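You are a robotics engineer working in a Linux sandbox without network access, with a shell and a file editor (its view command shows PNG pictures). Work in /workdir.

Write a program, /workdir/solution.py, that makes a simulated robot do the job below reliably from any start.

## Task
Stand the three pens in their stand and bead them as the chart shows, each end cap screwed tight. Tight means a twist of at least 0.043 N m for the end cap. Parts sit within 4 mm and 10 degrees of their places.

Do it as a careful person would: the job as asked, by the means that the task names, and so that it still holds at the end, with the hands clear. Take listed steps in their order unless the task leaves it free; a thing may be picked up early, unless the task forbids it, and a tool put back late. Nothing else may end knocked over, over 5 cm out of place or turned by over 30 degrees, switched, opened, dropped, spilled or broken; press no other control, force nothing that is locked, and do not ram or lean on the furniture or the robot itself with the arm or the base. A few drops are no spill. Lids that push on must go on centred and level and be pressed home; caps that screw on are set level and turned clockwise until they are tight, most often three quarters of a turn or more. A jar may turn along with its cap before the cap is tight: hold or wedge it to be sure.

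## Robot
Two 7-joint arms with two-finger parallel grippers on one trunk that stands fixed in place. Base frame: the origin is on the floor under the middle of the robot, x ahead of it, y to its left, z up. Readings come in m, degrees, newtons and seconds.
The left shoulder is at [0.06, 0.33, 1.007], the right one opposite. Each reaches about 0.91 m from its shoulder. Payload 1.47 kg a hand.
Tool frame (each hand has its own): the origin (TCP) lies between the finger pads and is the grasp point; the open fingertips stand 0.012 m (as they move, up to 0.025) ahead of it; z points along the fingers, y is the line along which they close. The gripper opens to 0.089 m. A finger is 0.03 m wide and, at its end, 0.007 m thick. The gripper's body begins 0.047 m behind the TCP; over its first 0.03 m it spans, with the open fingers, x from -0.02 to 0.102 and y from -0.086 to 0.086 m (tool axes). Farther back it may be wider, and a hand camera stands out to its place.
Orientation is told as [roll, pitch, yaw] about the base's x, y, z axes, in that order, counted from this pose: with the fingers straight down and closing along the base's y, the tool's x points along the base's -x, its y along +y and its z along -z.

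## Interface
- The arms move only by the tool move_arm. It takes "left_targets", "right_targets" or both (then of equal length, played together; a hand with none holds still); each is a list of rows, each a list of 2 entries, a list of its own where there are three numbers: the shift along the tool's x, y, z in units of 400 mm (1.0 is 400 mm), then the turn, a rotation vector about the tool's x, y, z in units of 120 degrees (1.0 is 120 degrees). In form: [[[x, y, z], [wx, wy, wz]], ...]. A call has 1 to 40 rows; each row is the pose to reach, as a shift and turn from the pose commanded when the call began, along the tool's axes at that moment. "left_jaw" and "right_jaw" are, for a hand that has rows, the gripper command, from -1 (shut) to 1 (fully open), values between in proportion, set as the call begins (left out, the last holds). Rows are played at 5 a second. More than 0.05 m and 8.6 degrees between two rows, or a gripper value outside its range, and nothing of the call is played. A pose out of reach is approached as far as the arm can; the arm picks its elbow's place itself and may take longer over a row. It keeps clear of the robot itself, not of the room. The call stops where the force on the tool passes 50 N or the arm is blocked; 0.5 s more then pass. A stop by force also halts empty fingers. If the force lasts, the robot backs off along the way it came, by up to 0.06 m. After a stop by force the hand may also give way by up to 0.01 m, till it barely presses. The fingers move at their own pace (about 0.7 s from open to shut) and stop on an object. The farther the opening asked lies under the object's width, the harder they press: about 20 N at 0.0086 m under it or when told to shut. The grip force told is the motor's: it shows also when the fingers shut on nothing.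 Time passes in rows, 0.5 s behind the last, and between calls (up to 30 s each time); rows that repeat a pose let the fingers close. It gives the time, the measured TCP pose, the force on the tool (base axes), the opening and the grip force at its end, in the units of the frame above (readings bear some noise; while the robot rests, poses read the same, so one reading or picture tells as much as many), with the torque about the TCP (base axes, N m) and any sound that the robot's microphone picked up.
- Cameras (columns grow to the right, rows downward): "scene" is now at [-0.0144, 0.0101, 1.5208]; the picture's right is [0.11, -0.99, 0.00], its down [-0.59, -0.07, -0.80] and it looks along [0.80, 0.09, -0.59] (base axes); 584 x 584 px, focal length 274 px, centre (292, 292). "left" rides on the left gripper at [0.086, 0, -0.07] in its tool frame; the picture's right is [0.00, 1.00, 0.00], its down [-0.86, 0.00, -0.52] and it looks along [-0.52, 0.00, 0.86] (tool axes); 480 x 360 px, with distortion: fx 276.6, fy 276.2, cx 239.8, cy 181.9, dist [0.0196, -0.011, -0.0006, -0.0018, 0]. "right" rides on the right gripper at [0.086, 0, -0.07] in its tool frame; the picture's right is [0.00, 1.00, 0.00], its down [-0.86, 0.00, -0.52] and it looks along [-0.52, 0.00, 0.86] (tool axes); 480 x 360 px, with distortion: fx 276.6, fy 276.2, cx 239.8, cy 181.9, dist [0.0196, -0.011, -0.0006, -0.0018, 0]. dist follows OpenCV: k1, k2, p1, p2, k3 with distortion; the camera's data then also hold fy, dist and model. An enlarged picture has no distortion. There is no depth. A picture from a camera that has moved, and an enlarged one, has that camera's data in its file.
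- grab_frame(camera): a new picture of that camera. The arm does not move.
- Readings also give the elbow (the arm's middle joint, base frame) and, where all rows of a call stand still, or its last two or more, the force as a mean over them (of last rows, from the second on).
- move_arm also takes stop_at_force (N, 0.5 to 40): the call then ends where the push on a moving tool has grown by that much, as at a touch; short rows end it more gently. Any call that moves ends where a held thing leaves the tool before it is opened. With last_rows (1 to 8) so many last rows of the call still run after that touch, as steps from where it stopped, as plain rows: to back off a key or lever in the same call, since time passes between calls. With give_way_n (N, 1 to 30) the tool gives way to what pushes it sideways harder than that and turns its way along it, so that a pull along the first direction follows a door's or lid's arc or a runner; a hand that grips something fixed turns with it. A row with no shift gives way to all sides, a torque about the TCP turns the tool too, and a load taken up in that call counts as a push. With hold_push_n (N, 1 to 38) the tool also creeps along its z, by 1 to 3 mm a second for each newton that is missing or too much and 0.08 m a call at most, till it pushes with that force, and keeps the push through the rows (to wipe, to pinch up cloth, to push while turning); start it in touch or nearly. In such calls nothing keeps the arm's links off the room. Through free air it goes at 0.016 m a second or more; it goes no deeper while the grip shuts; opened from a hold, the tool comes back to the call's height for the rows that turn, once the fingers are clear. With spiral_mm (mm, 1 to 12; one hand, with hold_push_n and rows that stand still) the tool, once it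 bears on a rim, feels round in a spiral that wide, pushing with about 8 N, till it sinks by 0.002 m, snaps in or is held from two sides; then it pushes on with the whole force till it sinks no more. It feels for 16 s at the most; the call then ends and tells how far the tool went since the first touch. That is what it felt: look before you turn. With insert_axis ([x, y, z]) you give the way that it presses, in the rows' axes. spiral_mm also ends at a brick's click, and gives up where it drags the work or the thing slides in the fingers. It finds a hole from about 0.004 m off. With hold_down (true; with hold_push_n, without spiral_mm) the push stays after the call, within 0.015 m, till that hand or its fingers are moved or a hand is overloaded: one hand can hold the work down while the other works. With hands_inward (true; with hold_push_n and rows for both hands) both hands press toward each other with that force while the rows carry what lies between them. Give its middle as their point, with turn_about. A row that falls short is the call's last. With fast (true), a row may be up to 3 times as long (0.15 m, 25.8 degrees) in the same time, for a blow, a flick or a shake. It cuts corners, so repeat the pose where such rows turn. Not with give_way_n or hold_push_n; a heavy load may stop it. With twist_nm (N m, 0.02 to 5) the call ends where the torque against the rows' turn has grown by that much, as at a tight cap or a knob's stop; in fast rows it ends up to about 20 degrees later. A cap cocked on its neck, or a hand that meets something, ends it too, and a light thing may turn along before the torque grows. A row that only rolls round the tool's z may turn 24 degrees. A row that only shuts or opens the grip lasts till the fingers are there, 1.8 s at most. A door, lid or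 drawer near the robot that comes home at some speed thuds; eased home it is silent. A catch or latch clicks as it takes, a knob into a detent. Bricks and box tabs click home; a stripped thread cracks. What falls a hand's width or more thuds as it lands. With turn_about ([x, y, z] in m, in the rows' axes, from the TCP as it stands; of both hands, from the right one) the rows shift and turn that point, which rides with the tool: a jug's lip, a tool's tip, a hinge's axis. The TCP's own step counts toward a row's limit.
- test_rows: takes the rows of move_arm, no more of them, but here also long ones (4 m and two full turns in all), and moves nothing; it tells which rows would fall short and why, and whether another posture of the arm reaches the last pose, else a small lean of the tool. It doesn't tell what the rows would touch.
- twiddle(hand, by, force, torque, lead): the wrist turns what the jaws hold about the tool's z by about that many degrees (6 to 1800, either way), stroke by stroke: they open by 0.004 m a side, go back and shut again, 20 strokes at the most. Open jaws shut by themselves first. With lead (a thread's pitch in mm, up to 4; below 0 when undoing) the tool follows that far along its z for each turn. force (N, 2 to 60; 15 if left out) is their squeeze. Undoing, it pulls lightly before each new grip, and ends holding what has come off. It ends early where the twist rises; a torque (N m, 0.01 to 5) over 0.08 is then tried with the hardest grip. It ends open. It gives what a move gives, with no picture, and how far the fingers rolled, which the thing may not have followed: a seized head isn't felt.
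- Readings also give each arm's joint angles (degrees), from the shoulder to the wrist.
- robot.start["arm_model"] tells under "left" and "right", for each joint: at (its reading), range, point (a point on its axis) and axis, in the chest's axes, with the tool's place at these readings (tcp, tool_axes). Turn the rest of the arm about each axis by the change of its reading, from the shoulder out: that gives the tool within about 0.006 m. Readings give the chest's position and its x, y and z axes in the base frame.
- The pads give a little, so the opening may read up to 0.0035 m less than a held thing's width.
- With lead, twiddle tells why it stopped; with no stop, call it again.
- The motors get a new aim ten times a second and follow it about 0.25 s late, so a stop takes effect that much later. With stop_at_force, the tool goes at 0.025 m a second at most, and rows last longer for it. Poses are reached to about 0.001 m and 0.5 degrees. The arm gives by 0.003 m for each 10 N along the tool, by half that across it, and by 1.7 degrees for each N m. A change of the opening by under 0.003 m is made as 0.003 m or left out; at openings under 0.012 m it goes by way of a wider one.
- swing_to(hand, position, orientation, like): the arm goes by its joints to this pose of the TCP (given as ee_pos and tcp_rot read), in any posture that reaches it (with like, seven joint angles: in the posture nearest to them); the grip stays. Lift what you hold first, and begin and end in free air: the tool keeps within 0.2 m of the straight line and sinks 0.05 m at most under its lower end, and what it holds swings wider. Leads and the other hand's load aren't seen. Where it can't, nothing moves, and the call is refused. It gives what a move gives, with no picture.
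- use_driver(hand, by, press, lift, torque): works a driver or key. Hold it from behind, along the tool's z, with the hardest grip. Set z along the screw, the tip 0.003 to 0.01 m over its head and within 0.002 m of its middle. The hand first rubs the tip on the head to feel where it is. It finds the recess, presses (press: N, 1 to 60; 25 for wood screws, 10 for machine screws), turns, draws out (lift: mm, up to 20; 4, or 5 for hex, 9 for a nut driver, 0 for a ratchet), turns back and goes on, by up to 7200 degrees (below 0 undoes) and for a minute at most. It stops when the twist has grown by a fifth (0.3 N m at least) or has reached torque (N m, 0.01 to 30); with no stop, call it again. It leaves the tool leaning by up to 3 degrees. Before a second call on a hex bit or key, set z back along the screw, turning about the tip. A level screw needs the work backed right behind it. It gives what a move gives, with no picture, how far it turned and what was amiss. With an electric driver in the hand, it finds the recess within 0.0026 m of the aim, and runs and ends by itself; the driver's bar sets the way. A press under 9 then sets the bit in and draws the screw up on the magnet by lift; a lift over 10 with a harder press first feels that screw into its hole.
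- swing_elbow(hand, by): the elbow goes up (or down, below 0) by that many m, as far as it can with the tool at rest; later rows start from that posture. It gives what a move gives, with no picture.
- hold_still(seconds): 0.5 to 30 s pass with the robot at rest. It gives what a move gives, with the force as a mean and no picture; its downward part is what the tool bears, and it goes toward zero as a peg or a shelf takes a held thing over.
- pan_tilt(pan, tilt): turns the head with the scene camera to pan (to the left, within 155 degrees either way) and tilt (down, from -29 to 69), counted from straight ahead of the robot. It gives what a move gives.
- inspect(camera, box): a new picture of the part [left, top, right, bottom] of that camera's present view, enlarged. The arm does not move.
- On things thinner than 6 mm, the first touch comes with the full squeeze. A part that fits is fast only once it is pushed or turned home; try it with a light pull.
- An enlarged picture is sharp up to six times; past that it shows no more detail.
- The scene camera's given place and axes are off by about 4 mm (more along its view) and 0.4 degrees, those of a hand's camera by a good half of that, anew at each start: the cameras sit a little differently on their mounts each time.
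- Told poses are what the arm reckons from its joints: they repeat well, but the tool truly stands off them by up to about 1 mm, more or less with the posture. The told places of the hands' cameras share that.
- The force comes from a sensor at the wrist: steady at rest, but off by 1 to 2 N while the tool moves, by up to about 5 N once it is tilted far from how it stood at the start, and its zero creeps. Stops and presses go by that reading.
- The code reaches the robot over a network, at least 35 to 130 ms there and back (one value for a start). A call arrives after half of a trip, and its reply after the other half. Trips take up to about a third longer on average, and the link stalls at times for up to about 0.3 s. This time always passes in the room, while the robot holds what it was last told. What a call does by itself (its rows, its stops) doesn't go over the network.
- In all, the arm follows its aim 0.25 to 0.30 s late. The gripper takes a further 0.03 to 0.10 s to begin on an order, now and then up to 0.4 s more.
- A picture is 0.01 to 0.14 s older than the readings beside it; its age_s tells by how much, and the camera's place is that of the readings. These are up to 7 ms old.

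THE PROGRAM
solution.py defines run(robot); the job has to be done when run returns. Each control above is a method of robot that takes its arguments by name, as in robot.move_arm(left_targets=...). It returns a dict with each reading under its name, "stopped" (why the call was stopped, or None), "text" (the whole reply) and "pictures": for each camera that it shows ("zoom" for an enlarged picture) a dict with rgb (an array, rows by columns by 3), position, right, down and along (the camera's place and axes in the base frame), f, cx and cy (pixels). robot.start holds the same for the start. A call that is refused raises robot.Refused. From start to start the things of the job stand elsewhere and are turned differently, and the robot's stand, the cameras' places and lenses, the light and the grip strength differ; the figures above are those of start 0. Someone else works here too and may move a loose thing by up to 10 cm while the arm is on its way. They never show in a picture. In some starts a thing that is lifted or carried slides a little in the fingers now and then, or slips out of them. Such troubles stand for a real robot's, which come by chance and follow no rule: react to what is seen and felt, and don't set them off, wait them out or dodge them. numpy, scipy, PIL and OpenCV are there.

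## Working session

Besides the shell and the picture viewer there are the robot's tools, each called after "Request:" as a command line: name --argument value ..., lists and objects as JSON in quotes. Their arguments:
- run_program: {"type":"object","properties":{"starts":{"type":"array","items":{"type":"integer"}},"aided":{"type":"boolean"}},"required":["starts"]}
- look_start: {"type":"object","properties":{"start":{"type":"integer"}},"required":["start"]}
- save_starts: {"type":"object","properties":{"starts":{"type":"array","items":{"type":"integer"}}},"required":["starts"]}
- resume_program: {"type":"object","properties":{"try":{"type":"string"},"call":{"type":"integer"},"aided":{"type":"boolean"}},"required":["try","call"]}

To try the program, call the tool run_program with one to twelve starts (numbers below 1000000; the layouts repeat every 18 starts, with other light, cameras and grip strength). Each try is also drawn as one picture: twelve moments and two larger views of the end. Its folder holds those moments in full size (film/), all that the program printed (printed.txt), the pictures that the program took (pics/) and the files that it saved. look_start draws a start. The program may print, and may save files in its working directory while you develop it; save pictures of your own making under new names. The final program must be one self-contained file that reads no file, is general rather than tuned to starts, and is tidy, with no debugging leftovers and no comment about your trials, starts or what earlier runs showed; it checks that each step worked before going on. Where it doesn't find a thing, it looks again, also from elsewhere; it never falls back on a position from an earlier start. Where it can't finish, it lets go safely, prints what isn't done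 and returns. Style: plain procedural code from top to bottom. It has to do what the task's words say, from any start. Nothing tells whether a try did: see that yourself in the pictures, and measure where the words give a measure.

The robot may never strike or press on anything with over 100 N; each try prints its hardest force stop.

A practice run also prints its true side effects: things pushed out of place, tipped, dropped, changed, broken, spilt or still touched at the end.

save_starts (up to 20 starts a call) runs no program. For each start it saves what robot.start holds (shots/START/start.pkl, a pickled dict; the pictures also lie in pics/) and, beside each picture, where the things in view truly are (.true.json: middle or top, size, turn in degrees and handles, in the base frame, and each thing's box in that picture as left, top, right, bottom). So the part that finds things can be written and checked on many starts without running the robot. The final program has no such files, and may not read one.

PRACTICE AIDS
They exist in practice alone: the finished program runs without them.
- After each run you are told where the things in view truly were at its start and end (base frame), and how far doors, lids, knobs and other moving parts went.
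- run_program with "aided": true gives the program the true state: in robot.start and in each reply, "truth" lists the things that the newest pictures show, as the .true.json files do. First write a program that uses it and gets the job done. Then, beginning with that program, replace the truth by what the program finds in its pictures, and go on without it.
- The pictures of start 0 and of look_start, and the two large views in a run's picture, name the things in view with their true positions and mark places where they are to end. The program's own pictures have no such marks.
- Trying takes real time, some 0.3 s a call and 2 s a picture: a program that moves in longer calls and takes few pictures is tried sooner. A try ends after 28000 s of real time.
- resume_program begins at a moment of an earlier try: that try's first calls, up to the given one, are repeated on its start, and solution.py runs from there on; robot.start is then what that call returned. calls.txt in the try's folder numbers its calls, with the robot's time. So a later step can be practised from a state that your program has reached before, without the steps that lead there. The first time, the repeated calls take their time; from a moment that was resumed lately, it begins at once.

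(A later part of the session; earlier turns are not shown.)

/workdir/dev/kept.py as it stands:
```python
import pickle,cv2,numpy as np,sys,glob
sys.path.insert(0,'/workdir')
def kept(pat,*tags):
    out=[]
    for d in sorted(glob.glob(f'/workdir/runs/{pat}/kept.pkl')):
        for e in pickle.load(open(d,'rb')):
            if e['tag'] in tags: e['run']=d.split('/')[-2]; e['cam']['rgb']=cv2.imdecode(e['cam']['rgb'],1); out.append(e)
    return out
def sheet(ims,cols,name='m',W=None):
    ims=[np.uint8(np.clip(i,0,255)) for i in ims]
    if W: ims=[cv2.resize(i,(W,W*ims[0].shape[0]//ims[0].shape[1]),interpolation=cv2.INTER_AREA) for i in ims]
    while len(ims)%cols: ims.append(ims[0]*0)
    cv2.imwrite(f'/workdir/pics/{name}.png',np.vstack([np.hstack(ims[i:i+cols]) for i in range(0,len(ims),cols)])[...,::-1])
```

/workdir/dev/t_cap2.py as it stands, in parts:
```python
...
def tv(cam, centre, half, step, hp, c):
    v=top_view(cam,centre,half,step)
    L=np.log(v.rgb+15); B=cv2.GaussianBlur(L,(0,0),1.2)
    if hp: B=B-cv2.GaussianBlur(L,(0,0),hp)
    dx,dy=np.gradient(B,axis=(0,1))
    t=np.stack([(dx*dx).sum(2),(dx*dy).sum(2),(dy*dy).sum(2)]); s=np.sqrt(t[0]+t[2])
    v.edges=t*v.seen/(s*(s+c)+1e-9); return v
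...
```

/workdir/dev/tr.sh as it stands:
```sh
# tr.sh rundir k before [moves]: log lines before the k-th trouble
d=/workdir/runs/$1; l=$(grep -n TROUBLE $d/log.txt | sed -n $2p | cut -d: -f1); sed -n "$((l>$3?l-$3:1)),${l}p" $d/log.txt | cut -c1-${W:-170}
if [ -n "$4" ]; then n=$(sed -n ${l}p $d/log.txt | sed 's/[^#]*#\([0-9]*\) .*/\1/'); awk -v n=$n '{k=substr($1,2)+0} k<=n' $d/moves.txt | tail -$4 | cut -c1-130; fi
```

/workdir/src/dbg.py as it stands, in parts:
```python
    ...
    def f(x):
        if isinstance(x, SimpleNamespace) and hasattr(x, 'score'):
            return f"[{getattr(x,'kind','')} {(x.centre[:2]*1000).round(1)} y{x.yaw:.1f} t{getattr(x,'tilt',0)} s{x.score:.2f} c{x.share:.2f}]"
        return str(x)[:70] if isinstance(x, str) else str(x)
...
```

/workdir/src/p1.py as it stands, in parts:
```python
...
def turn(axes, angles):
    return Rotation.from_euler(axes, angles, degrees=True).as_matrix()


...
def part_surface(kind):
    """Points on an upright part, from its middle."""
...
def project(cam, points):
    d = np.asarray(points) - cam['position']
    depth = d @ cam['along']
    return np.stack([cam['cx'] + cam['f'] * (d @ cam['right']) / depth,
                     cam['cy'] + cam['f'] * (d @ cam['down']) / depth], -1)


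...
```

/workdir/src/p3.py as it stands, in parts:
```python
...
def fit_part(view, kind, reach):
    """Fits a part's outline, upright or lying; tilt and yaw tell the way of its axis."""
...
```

```bash
cd /workdir/dev; cat > t_cap3.py <<'E'
exec(open('t_cap2.py').read().split('import json')[0])
T={'36':[(.625,-.015)],'39':[(.632,.073)],'40':[(.662,.076)]}
sel={('36',239),('36',243),('37',320),('37',324),('37',585),('38',245),('38',422),('38',642),('39',279),('39',562),('39',832),('40',233),('40',294),('40',596),('40',237),('40',241)}
ims=[]
for k in kept('030_*','examine'):
    if (k['run'][-2:],k['n']) not in sel: continue
    cam=dict(k['cam']); cam['rgb']=np.float32(cam['rgb']); out=[]
    for i,(hp,c) in enumerate(((0,.05),(4,.03),(2.5,.02),(2.5,.01),(2,.006))):
        v=tv(cam,k['centre'],0.034,0.00025,hp,c); f=fit_part(v,'end cap',0.018)
        out.append(f"{(f.centre[:2]*1000).round(1)} t{f.tilt} {f.score:.2f}")
        px=project(cam,f.centre+part_surface(f.kind)@turn('yz',[f.tilt,f.yaw]).T)
        if i==0:
            c0=px.mean(0); M=np.array([[2.5,0,100-2.5*c0[0]],[0,2.5,100-2.5*c0[1]]])
            im=cv2.warpAffine(np.uint8(np.clip(cam['rgb']*1.3,0,255)),M,(200,200),flags=cv2.INTER_CUBIC)
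        if i in (0,3): cv2.polylines(im,[cv2.convexHull(np.int32((px-c0)*2.5+100))],True,(255,0,0) if i==0 else (0,255,0),1)
    ims.append(im); print(k['run'][-2:],' | '.join(out))
sheet(ims,8)
E
python3 t_cap3.py
```

```text
36 [622.  -14.8] t0 0.43 | [624.3 -15.6] t0 0.43 | [624.3 -15.3] t0 0.43 | [624.3 -15.3] t0 0.52 | [624.3 -15.3] t0 0.54
36 [703.4 172.2] t0 0.49 | [703.4 172.2] t0 0.52 | [703.4 172.2] t0 0.48 | [703.4 172.2] t0 0.60 | [703.4 172.2] t0 0.60
37 [619.1   5. ] t0 0.40 | [619.1   5. ] t0 0.38 | [618.8   5. ] t0 0.36 | [618.8   5. ] t0 0.46 | [618.8   5. ] t0 0.48
37 [ 615.  -151.6] t0 0.43 | [ 615.  -151.6] t0 0.39 | [ 615.  -151.6] t0 0.37 | [ 615.  -151.6] t0 0.48 | [ 615.  -151.6] t0 0.49
37 [618.9   4.8] t0 0.48 | [618.9   4.8] t0 0.40 | [618.9   4.8] t0 0.37 | [618.9   4.8] t0 0.48 | [618.9   4.8] t0 0.50
38 [621.3  82.7] t0 0.45 | [623.3  81. ] t0 0.49 | [623.3  81. ] t0 0.48 | [623.3  81. ] t0 0.59 | [623.6  81.2] t0 0.60
38 [702.6 -10.8] t0 0.48 | [703.8  -8.8] t0 0.51 | [704.3  -8.8] t0 0.48 | [704.3  -8.8] t0 0.59 | [704.3  -8.8] t0 0.62
38 [649.4 -98.1] t0 0.45 | [651.1 -95.6] t0 0.44 | [651.1 -95.6] t0 0.42 | [651.1 -95.6] t0 0.52 | [651.1 -95.6] t0 0.53
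39 [675.6  20.7] t0 0.51 | [675.6  20.4] t0 0.49 | [675.6  20.4] t0 0.45 | [675.6  20.4] t0 0.57 | [675.6  20.4] t0 0.57
39 [631.5  72.9] t0 0.42 | [631.2  72.9] t0 0.42 | [631.2  72.9] t0 0.38 | [631.2  72.9] t0 0.50 | [631.2  72.9] t0 0.50
39 [631.5  72.9] t0 0.42 | [631.2  72.9] t0 0.41 | [631.2  72.9] t0 0.37 | [631.2  72.9] t0 0.48 | [631.2  72.9] t0 0.47
40 [660.   76.9] t0 0.42 | [661.5  75.2] t0 0.35 | [661.5  75.2] t0 0.32 | [661.5  75.2] t0 0.41 | [661.5  75.2] t0 0.42
40 [659.8  19.8] t0 0.44 | [661.5  20. ] t0 0.39 | [661.5  20. ] t0 0.36 | [661.2  20. ] t0 0.47 | [661.2  20. ] t0 0.47
40 [663.7 -60.1] t0 0.43 | [665.4 -59.8] t0 0.40 | [665.4 -59.8] t0 0.37 | [665.4 -59.8] t0 0.47 | [665.4 -59.8] t0 0.48
40 [659.7  75.1] t0 0.41 | [661.4  75.1] t0 0.37 | [661.4  75.1] t0 0.35 | [661.4  75.1] t0 0.46 | [661.4  75.1] t0 0.47
40 [659.5  74.4] t0 0.42 | [661.5  75.1] t0 0.39 | [661.5  75.1] t0 0.36 | [661.5  75.1] t0 0.47 | [661.5  75.4] t0 0.47
```

View /workdir/pics/m.png

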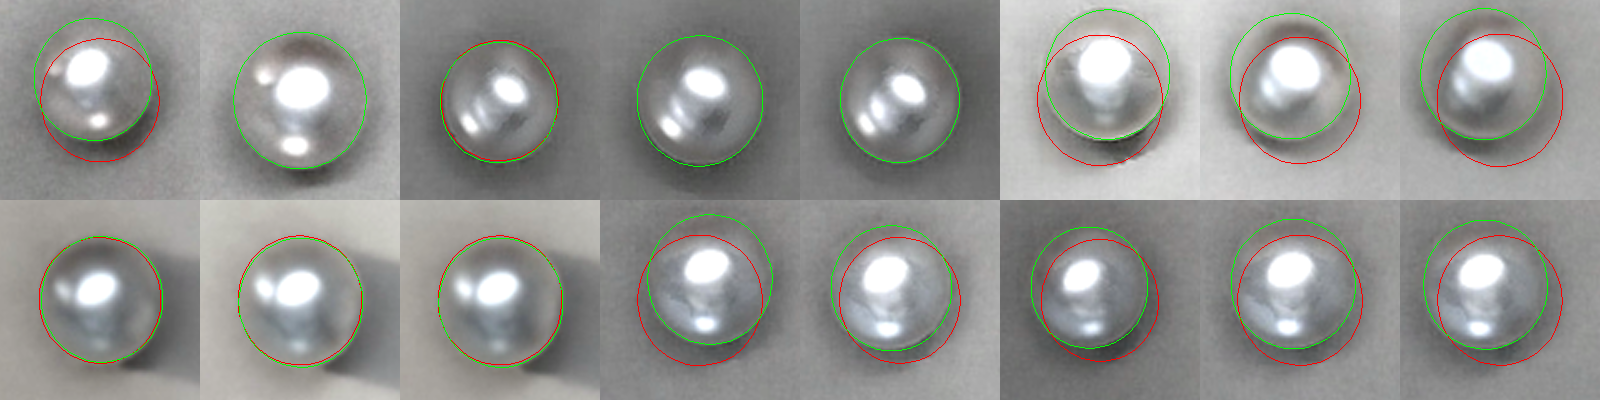

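```bash
cd /workdir/runs; sh ../dev/tr.sh 030_start45 1 4; echo; W=150 sh ../dev/tr.sh 030_start45 2 24 | grep -v " parts "; echo; sh ../dev/tr.sh 030_start39 1 4; sh ../dev/tr.sh 030_start39 2 12;  echo; sh ../dev/tr.sh 030_start37 1 10;  sh ../dev/tr.sh 030_start37 2 4 6
```

```text
208 #134 examine left pink round [pink round [575.5 363. ] y160.0 t90 s0.65 c0.87] [ 6.5 -6.5]
208 #134 bore 1.02 (70, 64)
208 #134 relay 0.0034 -20 60 -15 15 [ 7.5  0.  -4.4] [0.602 0.24  0.75 ]
214 #137 pick pink round 0.0000 None [-0.3 -0.1 -0.2]
214 #137 TROUBLE the fingers missed the pink round

325 #218 bore 0.21 (0, 0)
325 #218 grasp 0.0035 5 [ 5.9  0.  -4.6]
330 #221 pick white cube 0.0149 None [-0.5 -0.2  0.6]
336 #226 stand right [ [ 708.3 -104.7] y-6.5 t0 s0.52 c1.00]
341 #230 tip pink 2 [4. 1.] 0.61
341 #231 held 0.45 [ 0.  -1.5]
346 #233 lower white cube 0.0330 0.0331 [0.1 0.4] False [-0.3, 0.1, 0.7]
350 #237 top white cube [ [ 775.3 -110.3] y50.0 t0 s0.67 c0.94]
361 #243 examine right gold spacer [gold spacer [ 749.2 -225. ] y0.0 t0 s0.73 c0.35] [-0.2  1.3]
361 #243 grasp 0.0035 1 [ 3.5  0.  -2.8]
365 #246 pick gold spacer 0.0132 None [-0.1 -0.   0.8]
374 #252 stand right [ [ 709.6 -106.7] y-6.5 t0 s0.54 c1.00]
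380 #256 tip pink 3 [1.2 4. ] 0.61
380 #257 held 0.68 [-0.4 -0.5]
385 #259 lower gold spacer 0.0311 0.0315 [0.2 0.4] False [-0.6, 0.0, 0.6]
389 #263 top gold spacer [ [ 774.8 -111.4] y0.0 t0 s0.63 c0.56]
425 #288 TROUBLE no pink round could be taken

153 #105 examine right pink round [pink round [ 739.1 -313.1] y0.0 t0 s0.66 c0.91] [-1.2 -3.7]
153 #105 bore 0.17 (0, 0)
153 #105 grasp 0.0035 -1 [ 6.5  0.  -5. ]
157 #108 pick pink round 0.0000 None [-0.1 -0.   0.4]
157 #108 TROUBLE the fingers missed the pink round
708 #467 lower yellow cube 0.0461 0.0466 [-0.1  0.1] False [1.0, -0.2, -0.1]
712 #471 top yellow cube [ [795.5  24.8] y25.0 t0 s0.60 c0.86]
723 #478 rim [0. 0. 0.]
723 #479 examine left white round [white round [547.4 187.5] y0.0 t0 s0.70 c0.97] [-0.5  0. ]
723 #479 bore 0.41 (0, 0)
723 #479 grasp 0.0029 16 [ 8.3  0.  -2.7]
728 #482 pick white round 0.0176 None [0.2 0.3 0.3]
734 #487 stand left [ [799.5  28. ] y90.0 t0 s0.56 c1.00]
738 #491 tip teal 3 [-14.    1.4] 0.43
738 #492 held 0.59 [ 0.4 -0.5]
744 #494 lower white round 0.0311 0.0307 [-0.3 -0.2] False [0.2, 0.5, 0.2]
748 #498 top white round [ [798.   27.4] y0.0 t0 s0.32 c0.38]
748 #498 TROUBLE the white round is not on the teal pen

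280 #206 examine left pink round [pink round [577.7  46.2] y0.0 t0 s0.66 c0.92] [ 2.2 -1.5]
280 #206 bore 0.40 (0, 0)
280 #206 grasp 0.0035 -1 [ 6.5  0.  -5. ]
284 #209 pick pink round 0.0175 None [-0.4 -0.  -0. ]
290 #214 stand left [ [771.1 -84.4] y93.0 t0 s0.49 c1.00]
294 #218 tip pink 4 [-8.8  2.4] 0.45
294 #219 held 0.64 [ 0.7 -0.5]
299 #221 lower pink round 0.0221 0.0220 [-0.3 -0.1] False [-0.1, 0.6, -1.0]
   #222 sound: {'heard': 'thud'}
303 #225 top pink round [ [762.6 -19.2] y0.0 t0 s0.14 c0.00]
303 #225 TROUBLE the pink round is not on the pink pen
864 #606 held 0.70 [-0.1  1.3]
869 #608 lower end cap 0.0064 0.0024 [ 0.5 -0.2] True [-0.4, -0.6, 0.1]
1038 #689 screwed 1474 [47, 67, 27, 36, 67, 67, 67, 68, 67, 54, 67, 68, 58, 67, 68, 67, 39, 68, 67, 67, 68, 47, 26, 57, 50, 21, 2] 21.9
1042 #693 top end cap [ [769.2 -86.9] y0.0 t0 s0.65 c0.94]
1051 #699 TROUBLE the left hand did not get to its place (None)
#694 1044 move_ right [ 0.732 -0.141  0.979] q[ 10  22   5 110 -10   2   8] e[ 0.21 -0.3   1.26] F[0.4, -0.8, -1.1] w0.0231
#695 1046 swing right [ 0.732 -0.14   1.008] q[ 15  19   0 108   0   6   0] e[ 0.2  -0.29  1.27] F[0.3, -0.4, -1.0] w0.0231
#696 1047 swing right [ 0.566 -0.369  1.028] q[ -4 -17  -1 147  -2   3   1] e[ 0.02 -0.33  1.3 ] F[0.2, -0.6, -0.5] w0.0231
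#697 1049 move_ right [ 0.567 -0.369  1.028] q[ -4 -17   0 147  -2   3   1] e[ 0.02 -0.33  1.3 ] F[-0.1, -0.8, -0.8] w0.0231
#698 1050 move_ left [ 0.754 -0.077  0.82 ] q[ 32  69  -2  78   1 -39   2] e[0.31 0.18 1.06] F[0.3, 1.4, -1.9] w0.0227
#699 1051 move_ left [ 0.716 -0.056  0.833] q[ 32  60  -2  93   1 -46   2] e[0.3  0.18 1.11] F[0.3, 1.2, -1.8] w0.0227
```

```bash
cd /workdir/dev; python3 - <<'E'
from kept import *
from solution import *
ims=[]
for pat,ns,off in (('030_start39',(491,),(-14,1.4)),('030_start37',(218,),(-8.8,2.4))):
    for k in kept(pat,'tip'):
        if k['n'] in ns:
            im=k['cam']['rgb'].copy()
            for o,c in (((0,0),(0,255,0)),(off,(255,0,0))):
                p=project(k['cam'],k['plumb']+np.r_[o,0]/1000); cv2.circle(im,tuple(map(int,p)),5,c,1)
            ims.append(im); print([ (t['name'],t['centre']) for t in k['truth'] if t['centre'][2]>0.83][:8])
sheet(ims,4,W=400)
E
grep -h " tip " ../runs/030_*/log.txt | sed 's/.*tip [a-z]* //' | tr -d '[]' | awk '{printf "%s:%.0f/%s ", $1, sqrt($2*$2+$3*$3), $4}'
```

```text
[('pink pen', [0.798, 0.093, 0.833]), ('pink round bead', [0.797, 0.094, 0.846]), ('white cube bead', [0.797, 0.095, 0.871]), ('gold spacer bead', [0.798, 0.025, 0.842]), ('pink round bead', [0.796, 0.095, 0.895]), ('teal pen', [0.798, 0.026, 0.833]), ('gold spacer bead', [0.797, 0.094, 0.859]), ('teal round bead', [0.797, 0.025, 0.855])]
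[('pink pen', [0.798, 0.093, 0.833]), ('pink round bead', [0.797, 0.094, 0.846]), ('white cube bead', [0.797, 0.095, 0.871]), ('gold spacer bead', [0.798, 0.025, 0.842]), ('pink round bead', [0.796, 0.095, 0.895]), ('teal pen', [0.798, 0.026, 0.833]), ('gold spacer bead', [0.797, 0.094, 0.859]), ('teal round bead', [0.797, 0.025, 0.855])]
[('pink pen', [0.771, -0.021, 0.833]), ('pink round bead', [0.771, -0.022, 0.846]), ('white cube bead', [0.771, -0.022, 0.871]), ('gold spacer bead', [0.771, -0.023, 0.859]), ('pink round bead', [0.698, -0.029, 0.96]), ('teal pen', [0.774, -0.084, 0.833]), ('gold spacer bead', [0.771, -0.023, 0.883]), ('purple pen', [0.778, -0.149, 0.833])]
[('pink pen', [0.771, -0.021, 0.833]), ('pink round bead', [0.771, -0.022, 0.846]), ('white cube bead', [0.771, -0.022, 0.871]), ('gold spacer bead', [0.771, -0.023, 0.859]), ('pink round bead', [0.698, -0.029, 0.96]), ('teal pen', [0.774, -0.084, 0.833]), ('gold spacer bead', [0.771, -0.023, 0.883]), ('purple pen', [0.778, -0.149, 0.833])]
0:1/0.61 0:1/0.61 1:3/0.59 2:1/0.55 3:2/0.60 4:2/0.44 5:1/0.64 0:8/0.52 1:5/0.47 2:5/0.51 3:6/0.57 4:9/0.45 4:5/0.52 5:5/0.66 0:1/0.55 1:4/0.55 2:0/0.53 2:0/0.55 3:1/0.44 4:1/0.52 5:1/0.70 0:1/0.53 1:2/0.53 2:4/0.49 3:3/0.58 3:4/0.47 0:3/0.63 1:3/0.60 2:4/0.59 2:4/0.56 3:5/0.55 4:5/0.48 5:3/0.64 0:2/0.66 1:1/0.68 2:2/0.62 3:2/0.61 4:3/0.53 5:3/0.64 0:4/0.58 1:5/0.57 2:6/0.52 3:6/0.46 4:6/0.63 0:3/0.53 1:3/0.50 1:4/0.49 2:2/0.56 3:4/0.52 4:2/0.47 4:4/0.53 5:3/0.61 0:6/0.54 1:6/0.56 2:5/0.58 3:14/0.43 3:5/0.54 4:6/0.57 5:6/0.69 0:4/0.53 1:4/0.49 0:5/0.55 1:5/0.61 2:4/0.51 3:5/0.62 4:2/0.48 5:4/0.63 0:0/0.63 1:3/0.57 2:0/0.58 3:3/0.60 4:2/0.64 5:1/0.68 0:4/0.54 1:5/0.51 2:6/0.53 0:3/0.61 1:2/0.62 2:4/0.61 3:4/0.61 
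```

View /workdir/pics/m.png

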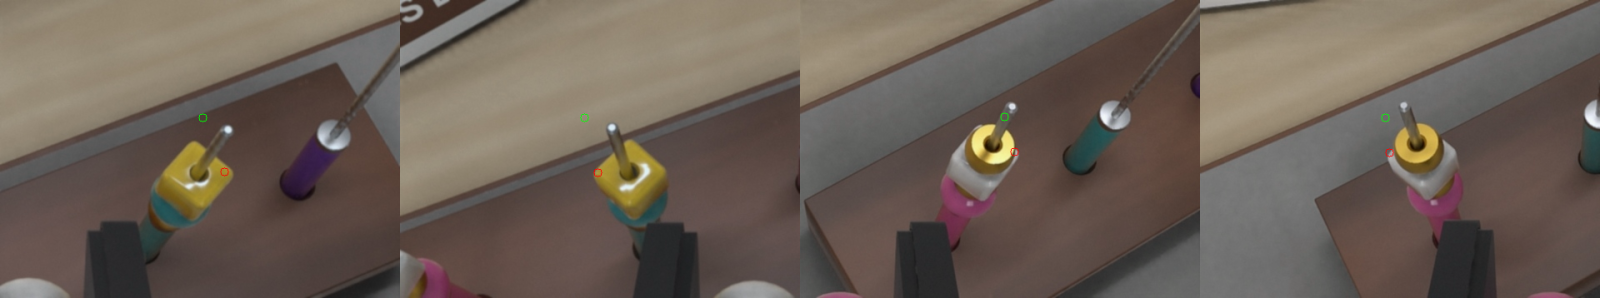

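```bash
cd /workdir; ls; wc -l src/*.py; cat build.sh; cat src/p1.py
```

```text
build.sh
collect1.py
dev
exp.py
kin.py
lib0.py
lib1.py
mont.py
ortho.py
pics
runs
shots
solution.py
src
src_old
start0
tab.py
   50 src/dbg.py
  219 src/p1.py
  474 src/p2.py
  519 src/p3.py
 1262 total
# build.sh [test.py|-] [rundir call]
cd /workdir; cat src/p[0-9].py src/dbg.py > solution.py
if [ -n "$1" ] && [ "$1" != - ]; then cat $1 >> solution.py; fi
if [ -n "$2" ]; then python3 -c "
import pickle; s=pickle.load(open('$2/states.pkl','rb')); print('RESUME = (%d, %r)'%($3, s[min(k for k in s if k>=$3)]))" >> solution.py; fi
python3 -c "import solution"
"""Stands three pens in their stand, beads them as the chart shows and screws the end caps tight."""
from functools import lru_cache
from itertools import product
from types import SimpleNamespace

import cv2
import numpy as np
from scipy.optimize import least_squares
from scipy.spatial.transform import Rotation

# The chart: pens from left to right, each with its beads in threading order.
CHART = {
    'pink': ['pink round', 'gold spacer', 'white cube', 'gold spacer', 'pink round'],
    'teal': ['gold spacer', 'teal round', 'yellow cube', 'white round', 'gold spacer'],
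    'purple': ['purple round', 'blue barrel', 'white round', 'gold spacer'],
}
HUES = {'pink': 326, 'teal': 184, 'purple': 263, 'blue': 223, 'gold': 48, 'yellow': 48, 'brown': 19}

# Lengths are in m, angles in degrees. Parts: radius, height, radius of the foot and of the top.
PARTS = {
    'pink round': (0.0087, 0.0164, 0.003, 0.003),
    'teal round': (0.0087, 0.0164, 0.003, 0.003),
    'purple round': (0.0087, 0.0164, 0.003, 0.003),
    'white round': (0.0087, 0.0164, 0.003, 0.003),
    'blue barrel': (0.0102, 0.024, 0.004, 0.004),
    'gold spacer': (0.0066, 0.009, 0.0056, 0.0056),
    'yellow cube': (0.0075, 0.015, 0.0075, 0.0075),
    'white cube': (0.0075, 0.015, 0.0075, 0.0075),
    'end cap': (0.0064, 0.014, 0.0064, 0.0),
}
TABLE_Z, MAT_Z, STAND_Z, RACK_Z = 0.74, 0.75, 0.792, 0.7713
NIB_Z, COLLAR_Z, TIP_Z = 0.756, 0.8375, 0.911
MAT_HALF = np.array([0.385, 0.15, 0.005])
STAND_HALF = np.array([0.105, 0.04, 0.021])
HOLE_PITCH = 0.065
BARREL_RADIUS, ROD_RADIUS = 0.0055, 0.0014
RACK_HALF = np.array([0.04, 0.072])
PIVOT_Z = 0.779  # a standing pen leans about this height
CAP_SINK = 0.0034  # how far a loose cap slips over the rod
TIGHT = 0.043  # N m

UP = np.array([0.0, 0.0, 1.0])
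HANDS = ('left', 'right')
SHOULDER = {'left': np.array([0.06, 0.33, 1.007]), 'right': np.array([0.06, -0.33, 1.007])}
PARK = {'left': np.array([0.545, 0.53, 1.0]), 'right': np.array([0.575, -0.37, 1.0])}
UPPER, LOWER, ARM_SPAN = 0.298, 0.351, 0.645  # shoulder to elbow, elbow to wrist, and the most that both give
SIDE_ROOM = 0.52  # the arms' joints keep within this of the mat's middle, clear of the wall
# A hand's pose is its orientation and the place of the fingers' lower corner, given here in the tool frame.
CORNER = np.array([-0.015, 0.0, 0.025])
LOOK_OPENING, PEN_OPENING = 0.05, 0.025
PAD_CORNER = np.array([-0.0158, 0.0, 0.0223])  # as it shows at LOOK_OPENING
HOLD_Z, LOW_Z, HIGH_Z = 0.797, 0.86, 0.98
LOOK_TILT, BEAD_TILT, CAP_TILT, PEN_TILT = 47, 52, 40, 70


class Trouble(Exception):
    """A step did not work."""


# ---------------------------------------------------------------- geometry

def heading(azimuth):
    return np.array([np.cos(np.radians(azimuth)), np.sin(np.radians(azimuth)), 0.0])


def bearing(vector):
    return np.degrees(np.arctan2(vector[1], vector[0]))


def turn(axes, angles):
    return Rotation.from_euler(axes, angles, degrees=True).as_matrix()


def wrap(angle, period=360):
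    return (angle + period / 2) % period - period / 2


def at_height(point, z):
    return np.array([point[0], point[1], z])


def apart(a, b):
    """Level distance between two points."""
    return np.linalg.norm((np.asarray(a) - b)[..., :2], axis=-1)


def square(centre, half):
    return centre + np.resize(half, 3) * np.array([[1, 1, 0], [1, -1, 0], [-1, -1, 0], [-1, 1, 0]])


def ring(radius, z):
    a = np.radians(np.arange(0, 360, 6))
    return np.column_stack([radius * np.cos(a), radius * np.sin(a), np.full(len(a), z)])


def part_surface(kind):
    """Points on an upright part, from its middle."""
    radius, height, foot, top = PARTS[kind]
    h, a = np.meshgrid(np.sin(np.linspace(-np.pi / 2, np.pi / 2, 21)), np.radians(np.arange(0, 360, 5)))
    if 'cube' in kind:
        r = radius * (1 - 0.12 * h ** 24) / (np.cos(a) ** 12 + np.sin(a) ** 12) ** (1 / 12)
    else:
        r = np.sqrt(np.abs(radius ** 2 - (radius ** 2 - np.where(h < 0, foot, top) ** 2) * h * h))
    return np.column_stack([(r * np.cos(a)).ravel(), (r * np.sin(a)).ravel(), h.ravel() * height / 2])


def slab_shape(half, yaw):
    """A slab and its top face, from the middle of that face."""
    top = square(0, half) @ turn('z', yaw).T
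    return [top, np.vstack([top, top - 2 * half[2] * UP])]


def stand_shape(yaw):
    return slab_shape(STAND_HALF, yaw) + [ring(0.0068, 0) + k * HOLE_PITCH * heading(yaw) for k in (-1, 0, 1)]


def pen_shape(axes):
    """Barrel and rod of a pen, from the top of its collar; the rod runs along the z of axes."""
    barrel = np.vstack([ring(BARREL_RADIUS, 0), ring(BARREL_RADIUS, -0.071), [[0, 0, NIB_Z - COLLAR_Z]]])
    rod = np.vstack([ring(ROD_RADIUS, 0), ring(ROD_RADIUS, TIP_Z - COLLAR_Z)])
    return [barrel @ axes.T, rod @ axes.T]


# ---------------------------------------------------------------- reading pictures

def project(cam, points):
    d = np.asarray(points) - cam['position']
    depth = d @ cam['along']
    return np.stack([cam['cx'] + cam['f'] * (d @ cam['right']) / depth,
                     cam['cy'] + cam['f'] * (d @ cam['down']) / depth], -1)


def onto_level(cam, points, z):
    """Where the camera's rays through points meet the height z."""
    d = points - cam['position']
    return cam['position'] + d * (z - cam['position'][2]) / d[..., 2:]


def sample(image, pixels):
    return cv2.remap(np.float32(image), np.float32(pixels), None, cv2.INTER_LINEAR, borderMode=cv2.BORDER_REPLICATE)


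def top_view(cam, centre, half, step):
    """The picture redrawn on a level rectangle; edges holds a tensor in which clear edges count alike."""
    x, y = (np.arange(-cells, cells + 1) * step for cells in np.round(np.resize(half, 2) / step))
    points = centre + np.stack(np.broadcast_arrays(x[:, None], y, 0.0), -1)
    pixels = project(cam, points)
    seen = np.abs(2 * pixels / cam['rgb'].shape[1::-1] - 1).max(2) < 0.99
    rgb = sample(cam['rgb'], pixels)
    dx, dy = np.gradient(cv2.GaussianBlur(np.log(rgb + 15), (0, 0), 1.2), axis=(0, 1))
    tensor = np.stack([(dx * dx).sum(2), (dx * dy).sum(2), (dy * dy).sum(2)])
    strength = np.sqrt(tensor[0] + tensor[2])
    edges = tensor * seen / (strength * (strength + 0.05) + 1e-9)
    return SimpleNamespace(cam=cam, centre=centre, step=step, points=points, rgb=rgb, seen=seen, edges=edges)


def tint(rgb, name):
    """How strongly colours show the colour that name begins with, from 0 to 1."""
    hsv = cv2.cvtColor(np.float32(rgb).reshape(-1, 1, 3), cv2.COLOR_RGB2HSV).reshape(np.shape(rgb))
    hue = HUES.get(name.split()[0])
    if hue is None:
        return np.clip((0.3 - hsv[..., 1]) / 0.15, 0, 1)
    off = np.abs(wrap(hsv[..., 0] - hue))
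    return np.clip((23 - off) / 10, 0, 1) * np.clip((hsv[..., 1] - 0.18) / 0.15, 0, 1)


def hull(view, body):
    """Outline in the view's cells of a convex body, given as points from the view's centre."""
    flat = onto_level(view.cam, view.centre + body, view.centre[2]) - view.centre
    return cv2.convexHull(np.float32(flat[:, :2] / view.step))[:, 0]


def edge_match(view, shape):
    """For each place in the view, how well edges follow the outlines of the shape's bodies."""
    spots, normals = [], []
    for body in shape:
        line = hull(view, body)
        line = np.vstack([line, line[:1]])
        way = np.r_[0, np.cumsum(np.linalg.norm(np.diff(line, axis=0), axis=1))]
        even = np.column_stack([np.interp(np.arange(0, way[-1], 0.5), way, line[:, k]) for k in (0, 1)])
        along = np.roll(even, -2, 0) - np.roll(even, 2, 0)
        spots.append(even)
        normals.append(along[:, ::-1] * [1, -1] / np.linalg.norm(along, axis=1)[:, None])
    spots, (nx, ny) = np.round(np.vstack(spots)).astype(int), np.vstack(normals).T
    low, high = np.minimum(spots.min(0), 0), np.maximum(spots.max(0), 0)
    score = 0
    for edges, weight in zip(view.edges, (1.5 * nx * nx - 0.5, 3 * nx * ny, 1.5 * ny * ny - 0.5)):
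        kernel = np.zeros(high - low + 1, np.float32)
        np.add.at(kernel, tuple((spots - low).T), weight / len(spots))
        score = score + cv2.filter2D(edges, -1, kernel, anchor=(-low[1], -low[0]), borderType=cv2.BORDER_CONSTANT)
    return score


def area_mean(view, image, body):
    """For each place in the view, the mean of image over what the body would cover."""
    line = np.round(hull(view, body)).astype(np.int32)
    low, high = np.minimum(line.min(0), 0), np.maximum(line.max(0), 0)
    kernel = cv2.fillConvexPoly(np.zeros(high - low + 1, np.float32), (line - low)[:, ::-1].copy(), 1)
    return cv2.filter2D(np.float32(image), -1, kernel / kernel.sum(), anchor=(-low[1], -low[0]))


def best_fit(view, shape_of, choices, reach, colour=None, also=()):
    """The place within reach of the view's centre, and the choice, for which a shape fits best.

    Views in also show the same square from elsewhere and count as well.
    """
    off = apart(view.points, view.centre) / reach
    weight = (off < 1) * (1 - 0.03 * off)
    tinted = tint(view.rgb, colour) if colour else None
    best = SimpleNamespace(score=-1)
    for choice in choices:
        shape = shape_of(choice)
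        share = area_mean(view, tinted, shape[0]) if colour else np.ones(off.shape)
        score = np.mean([edge_match(each, shape) for each in (view, *also)], 0)
        score *= np.minimum(2 * share + 0.3, 1) * weight
        cell = np.unravel_index(score.argmax(), score.shape)
        if score[cell] > best.score:
            best = SimpleNamespace(score=score[cell], centre=view.points[cell], yaw=choice, share=share[cell])
    return best
```

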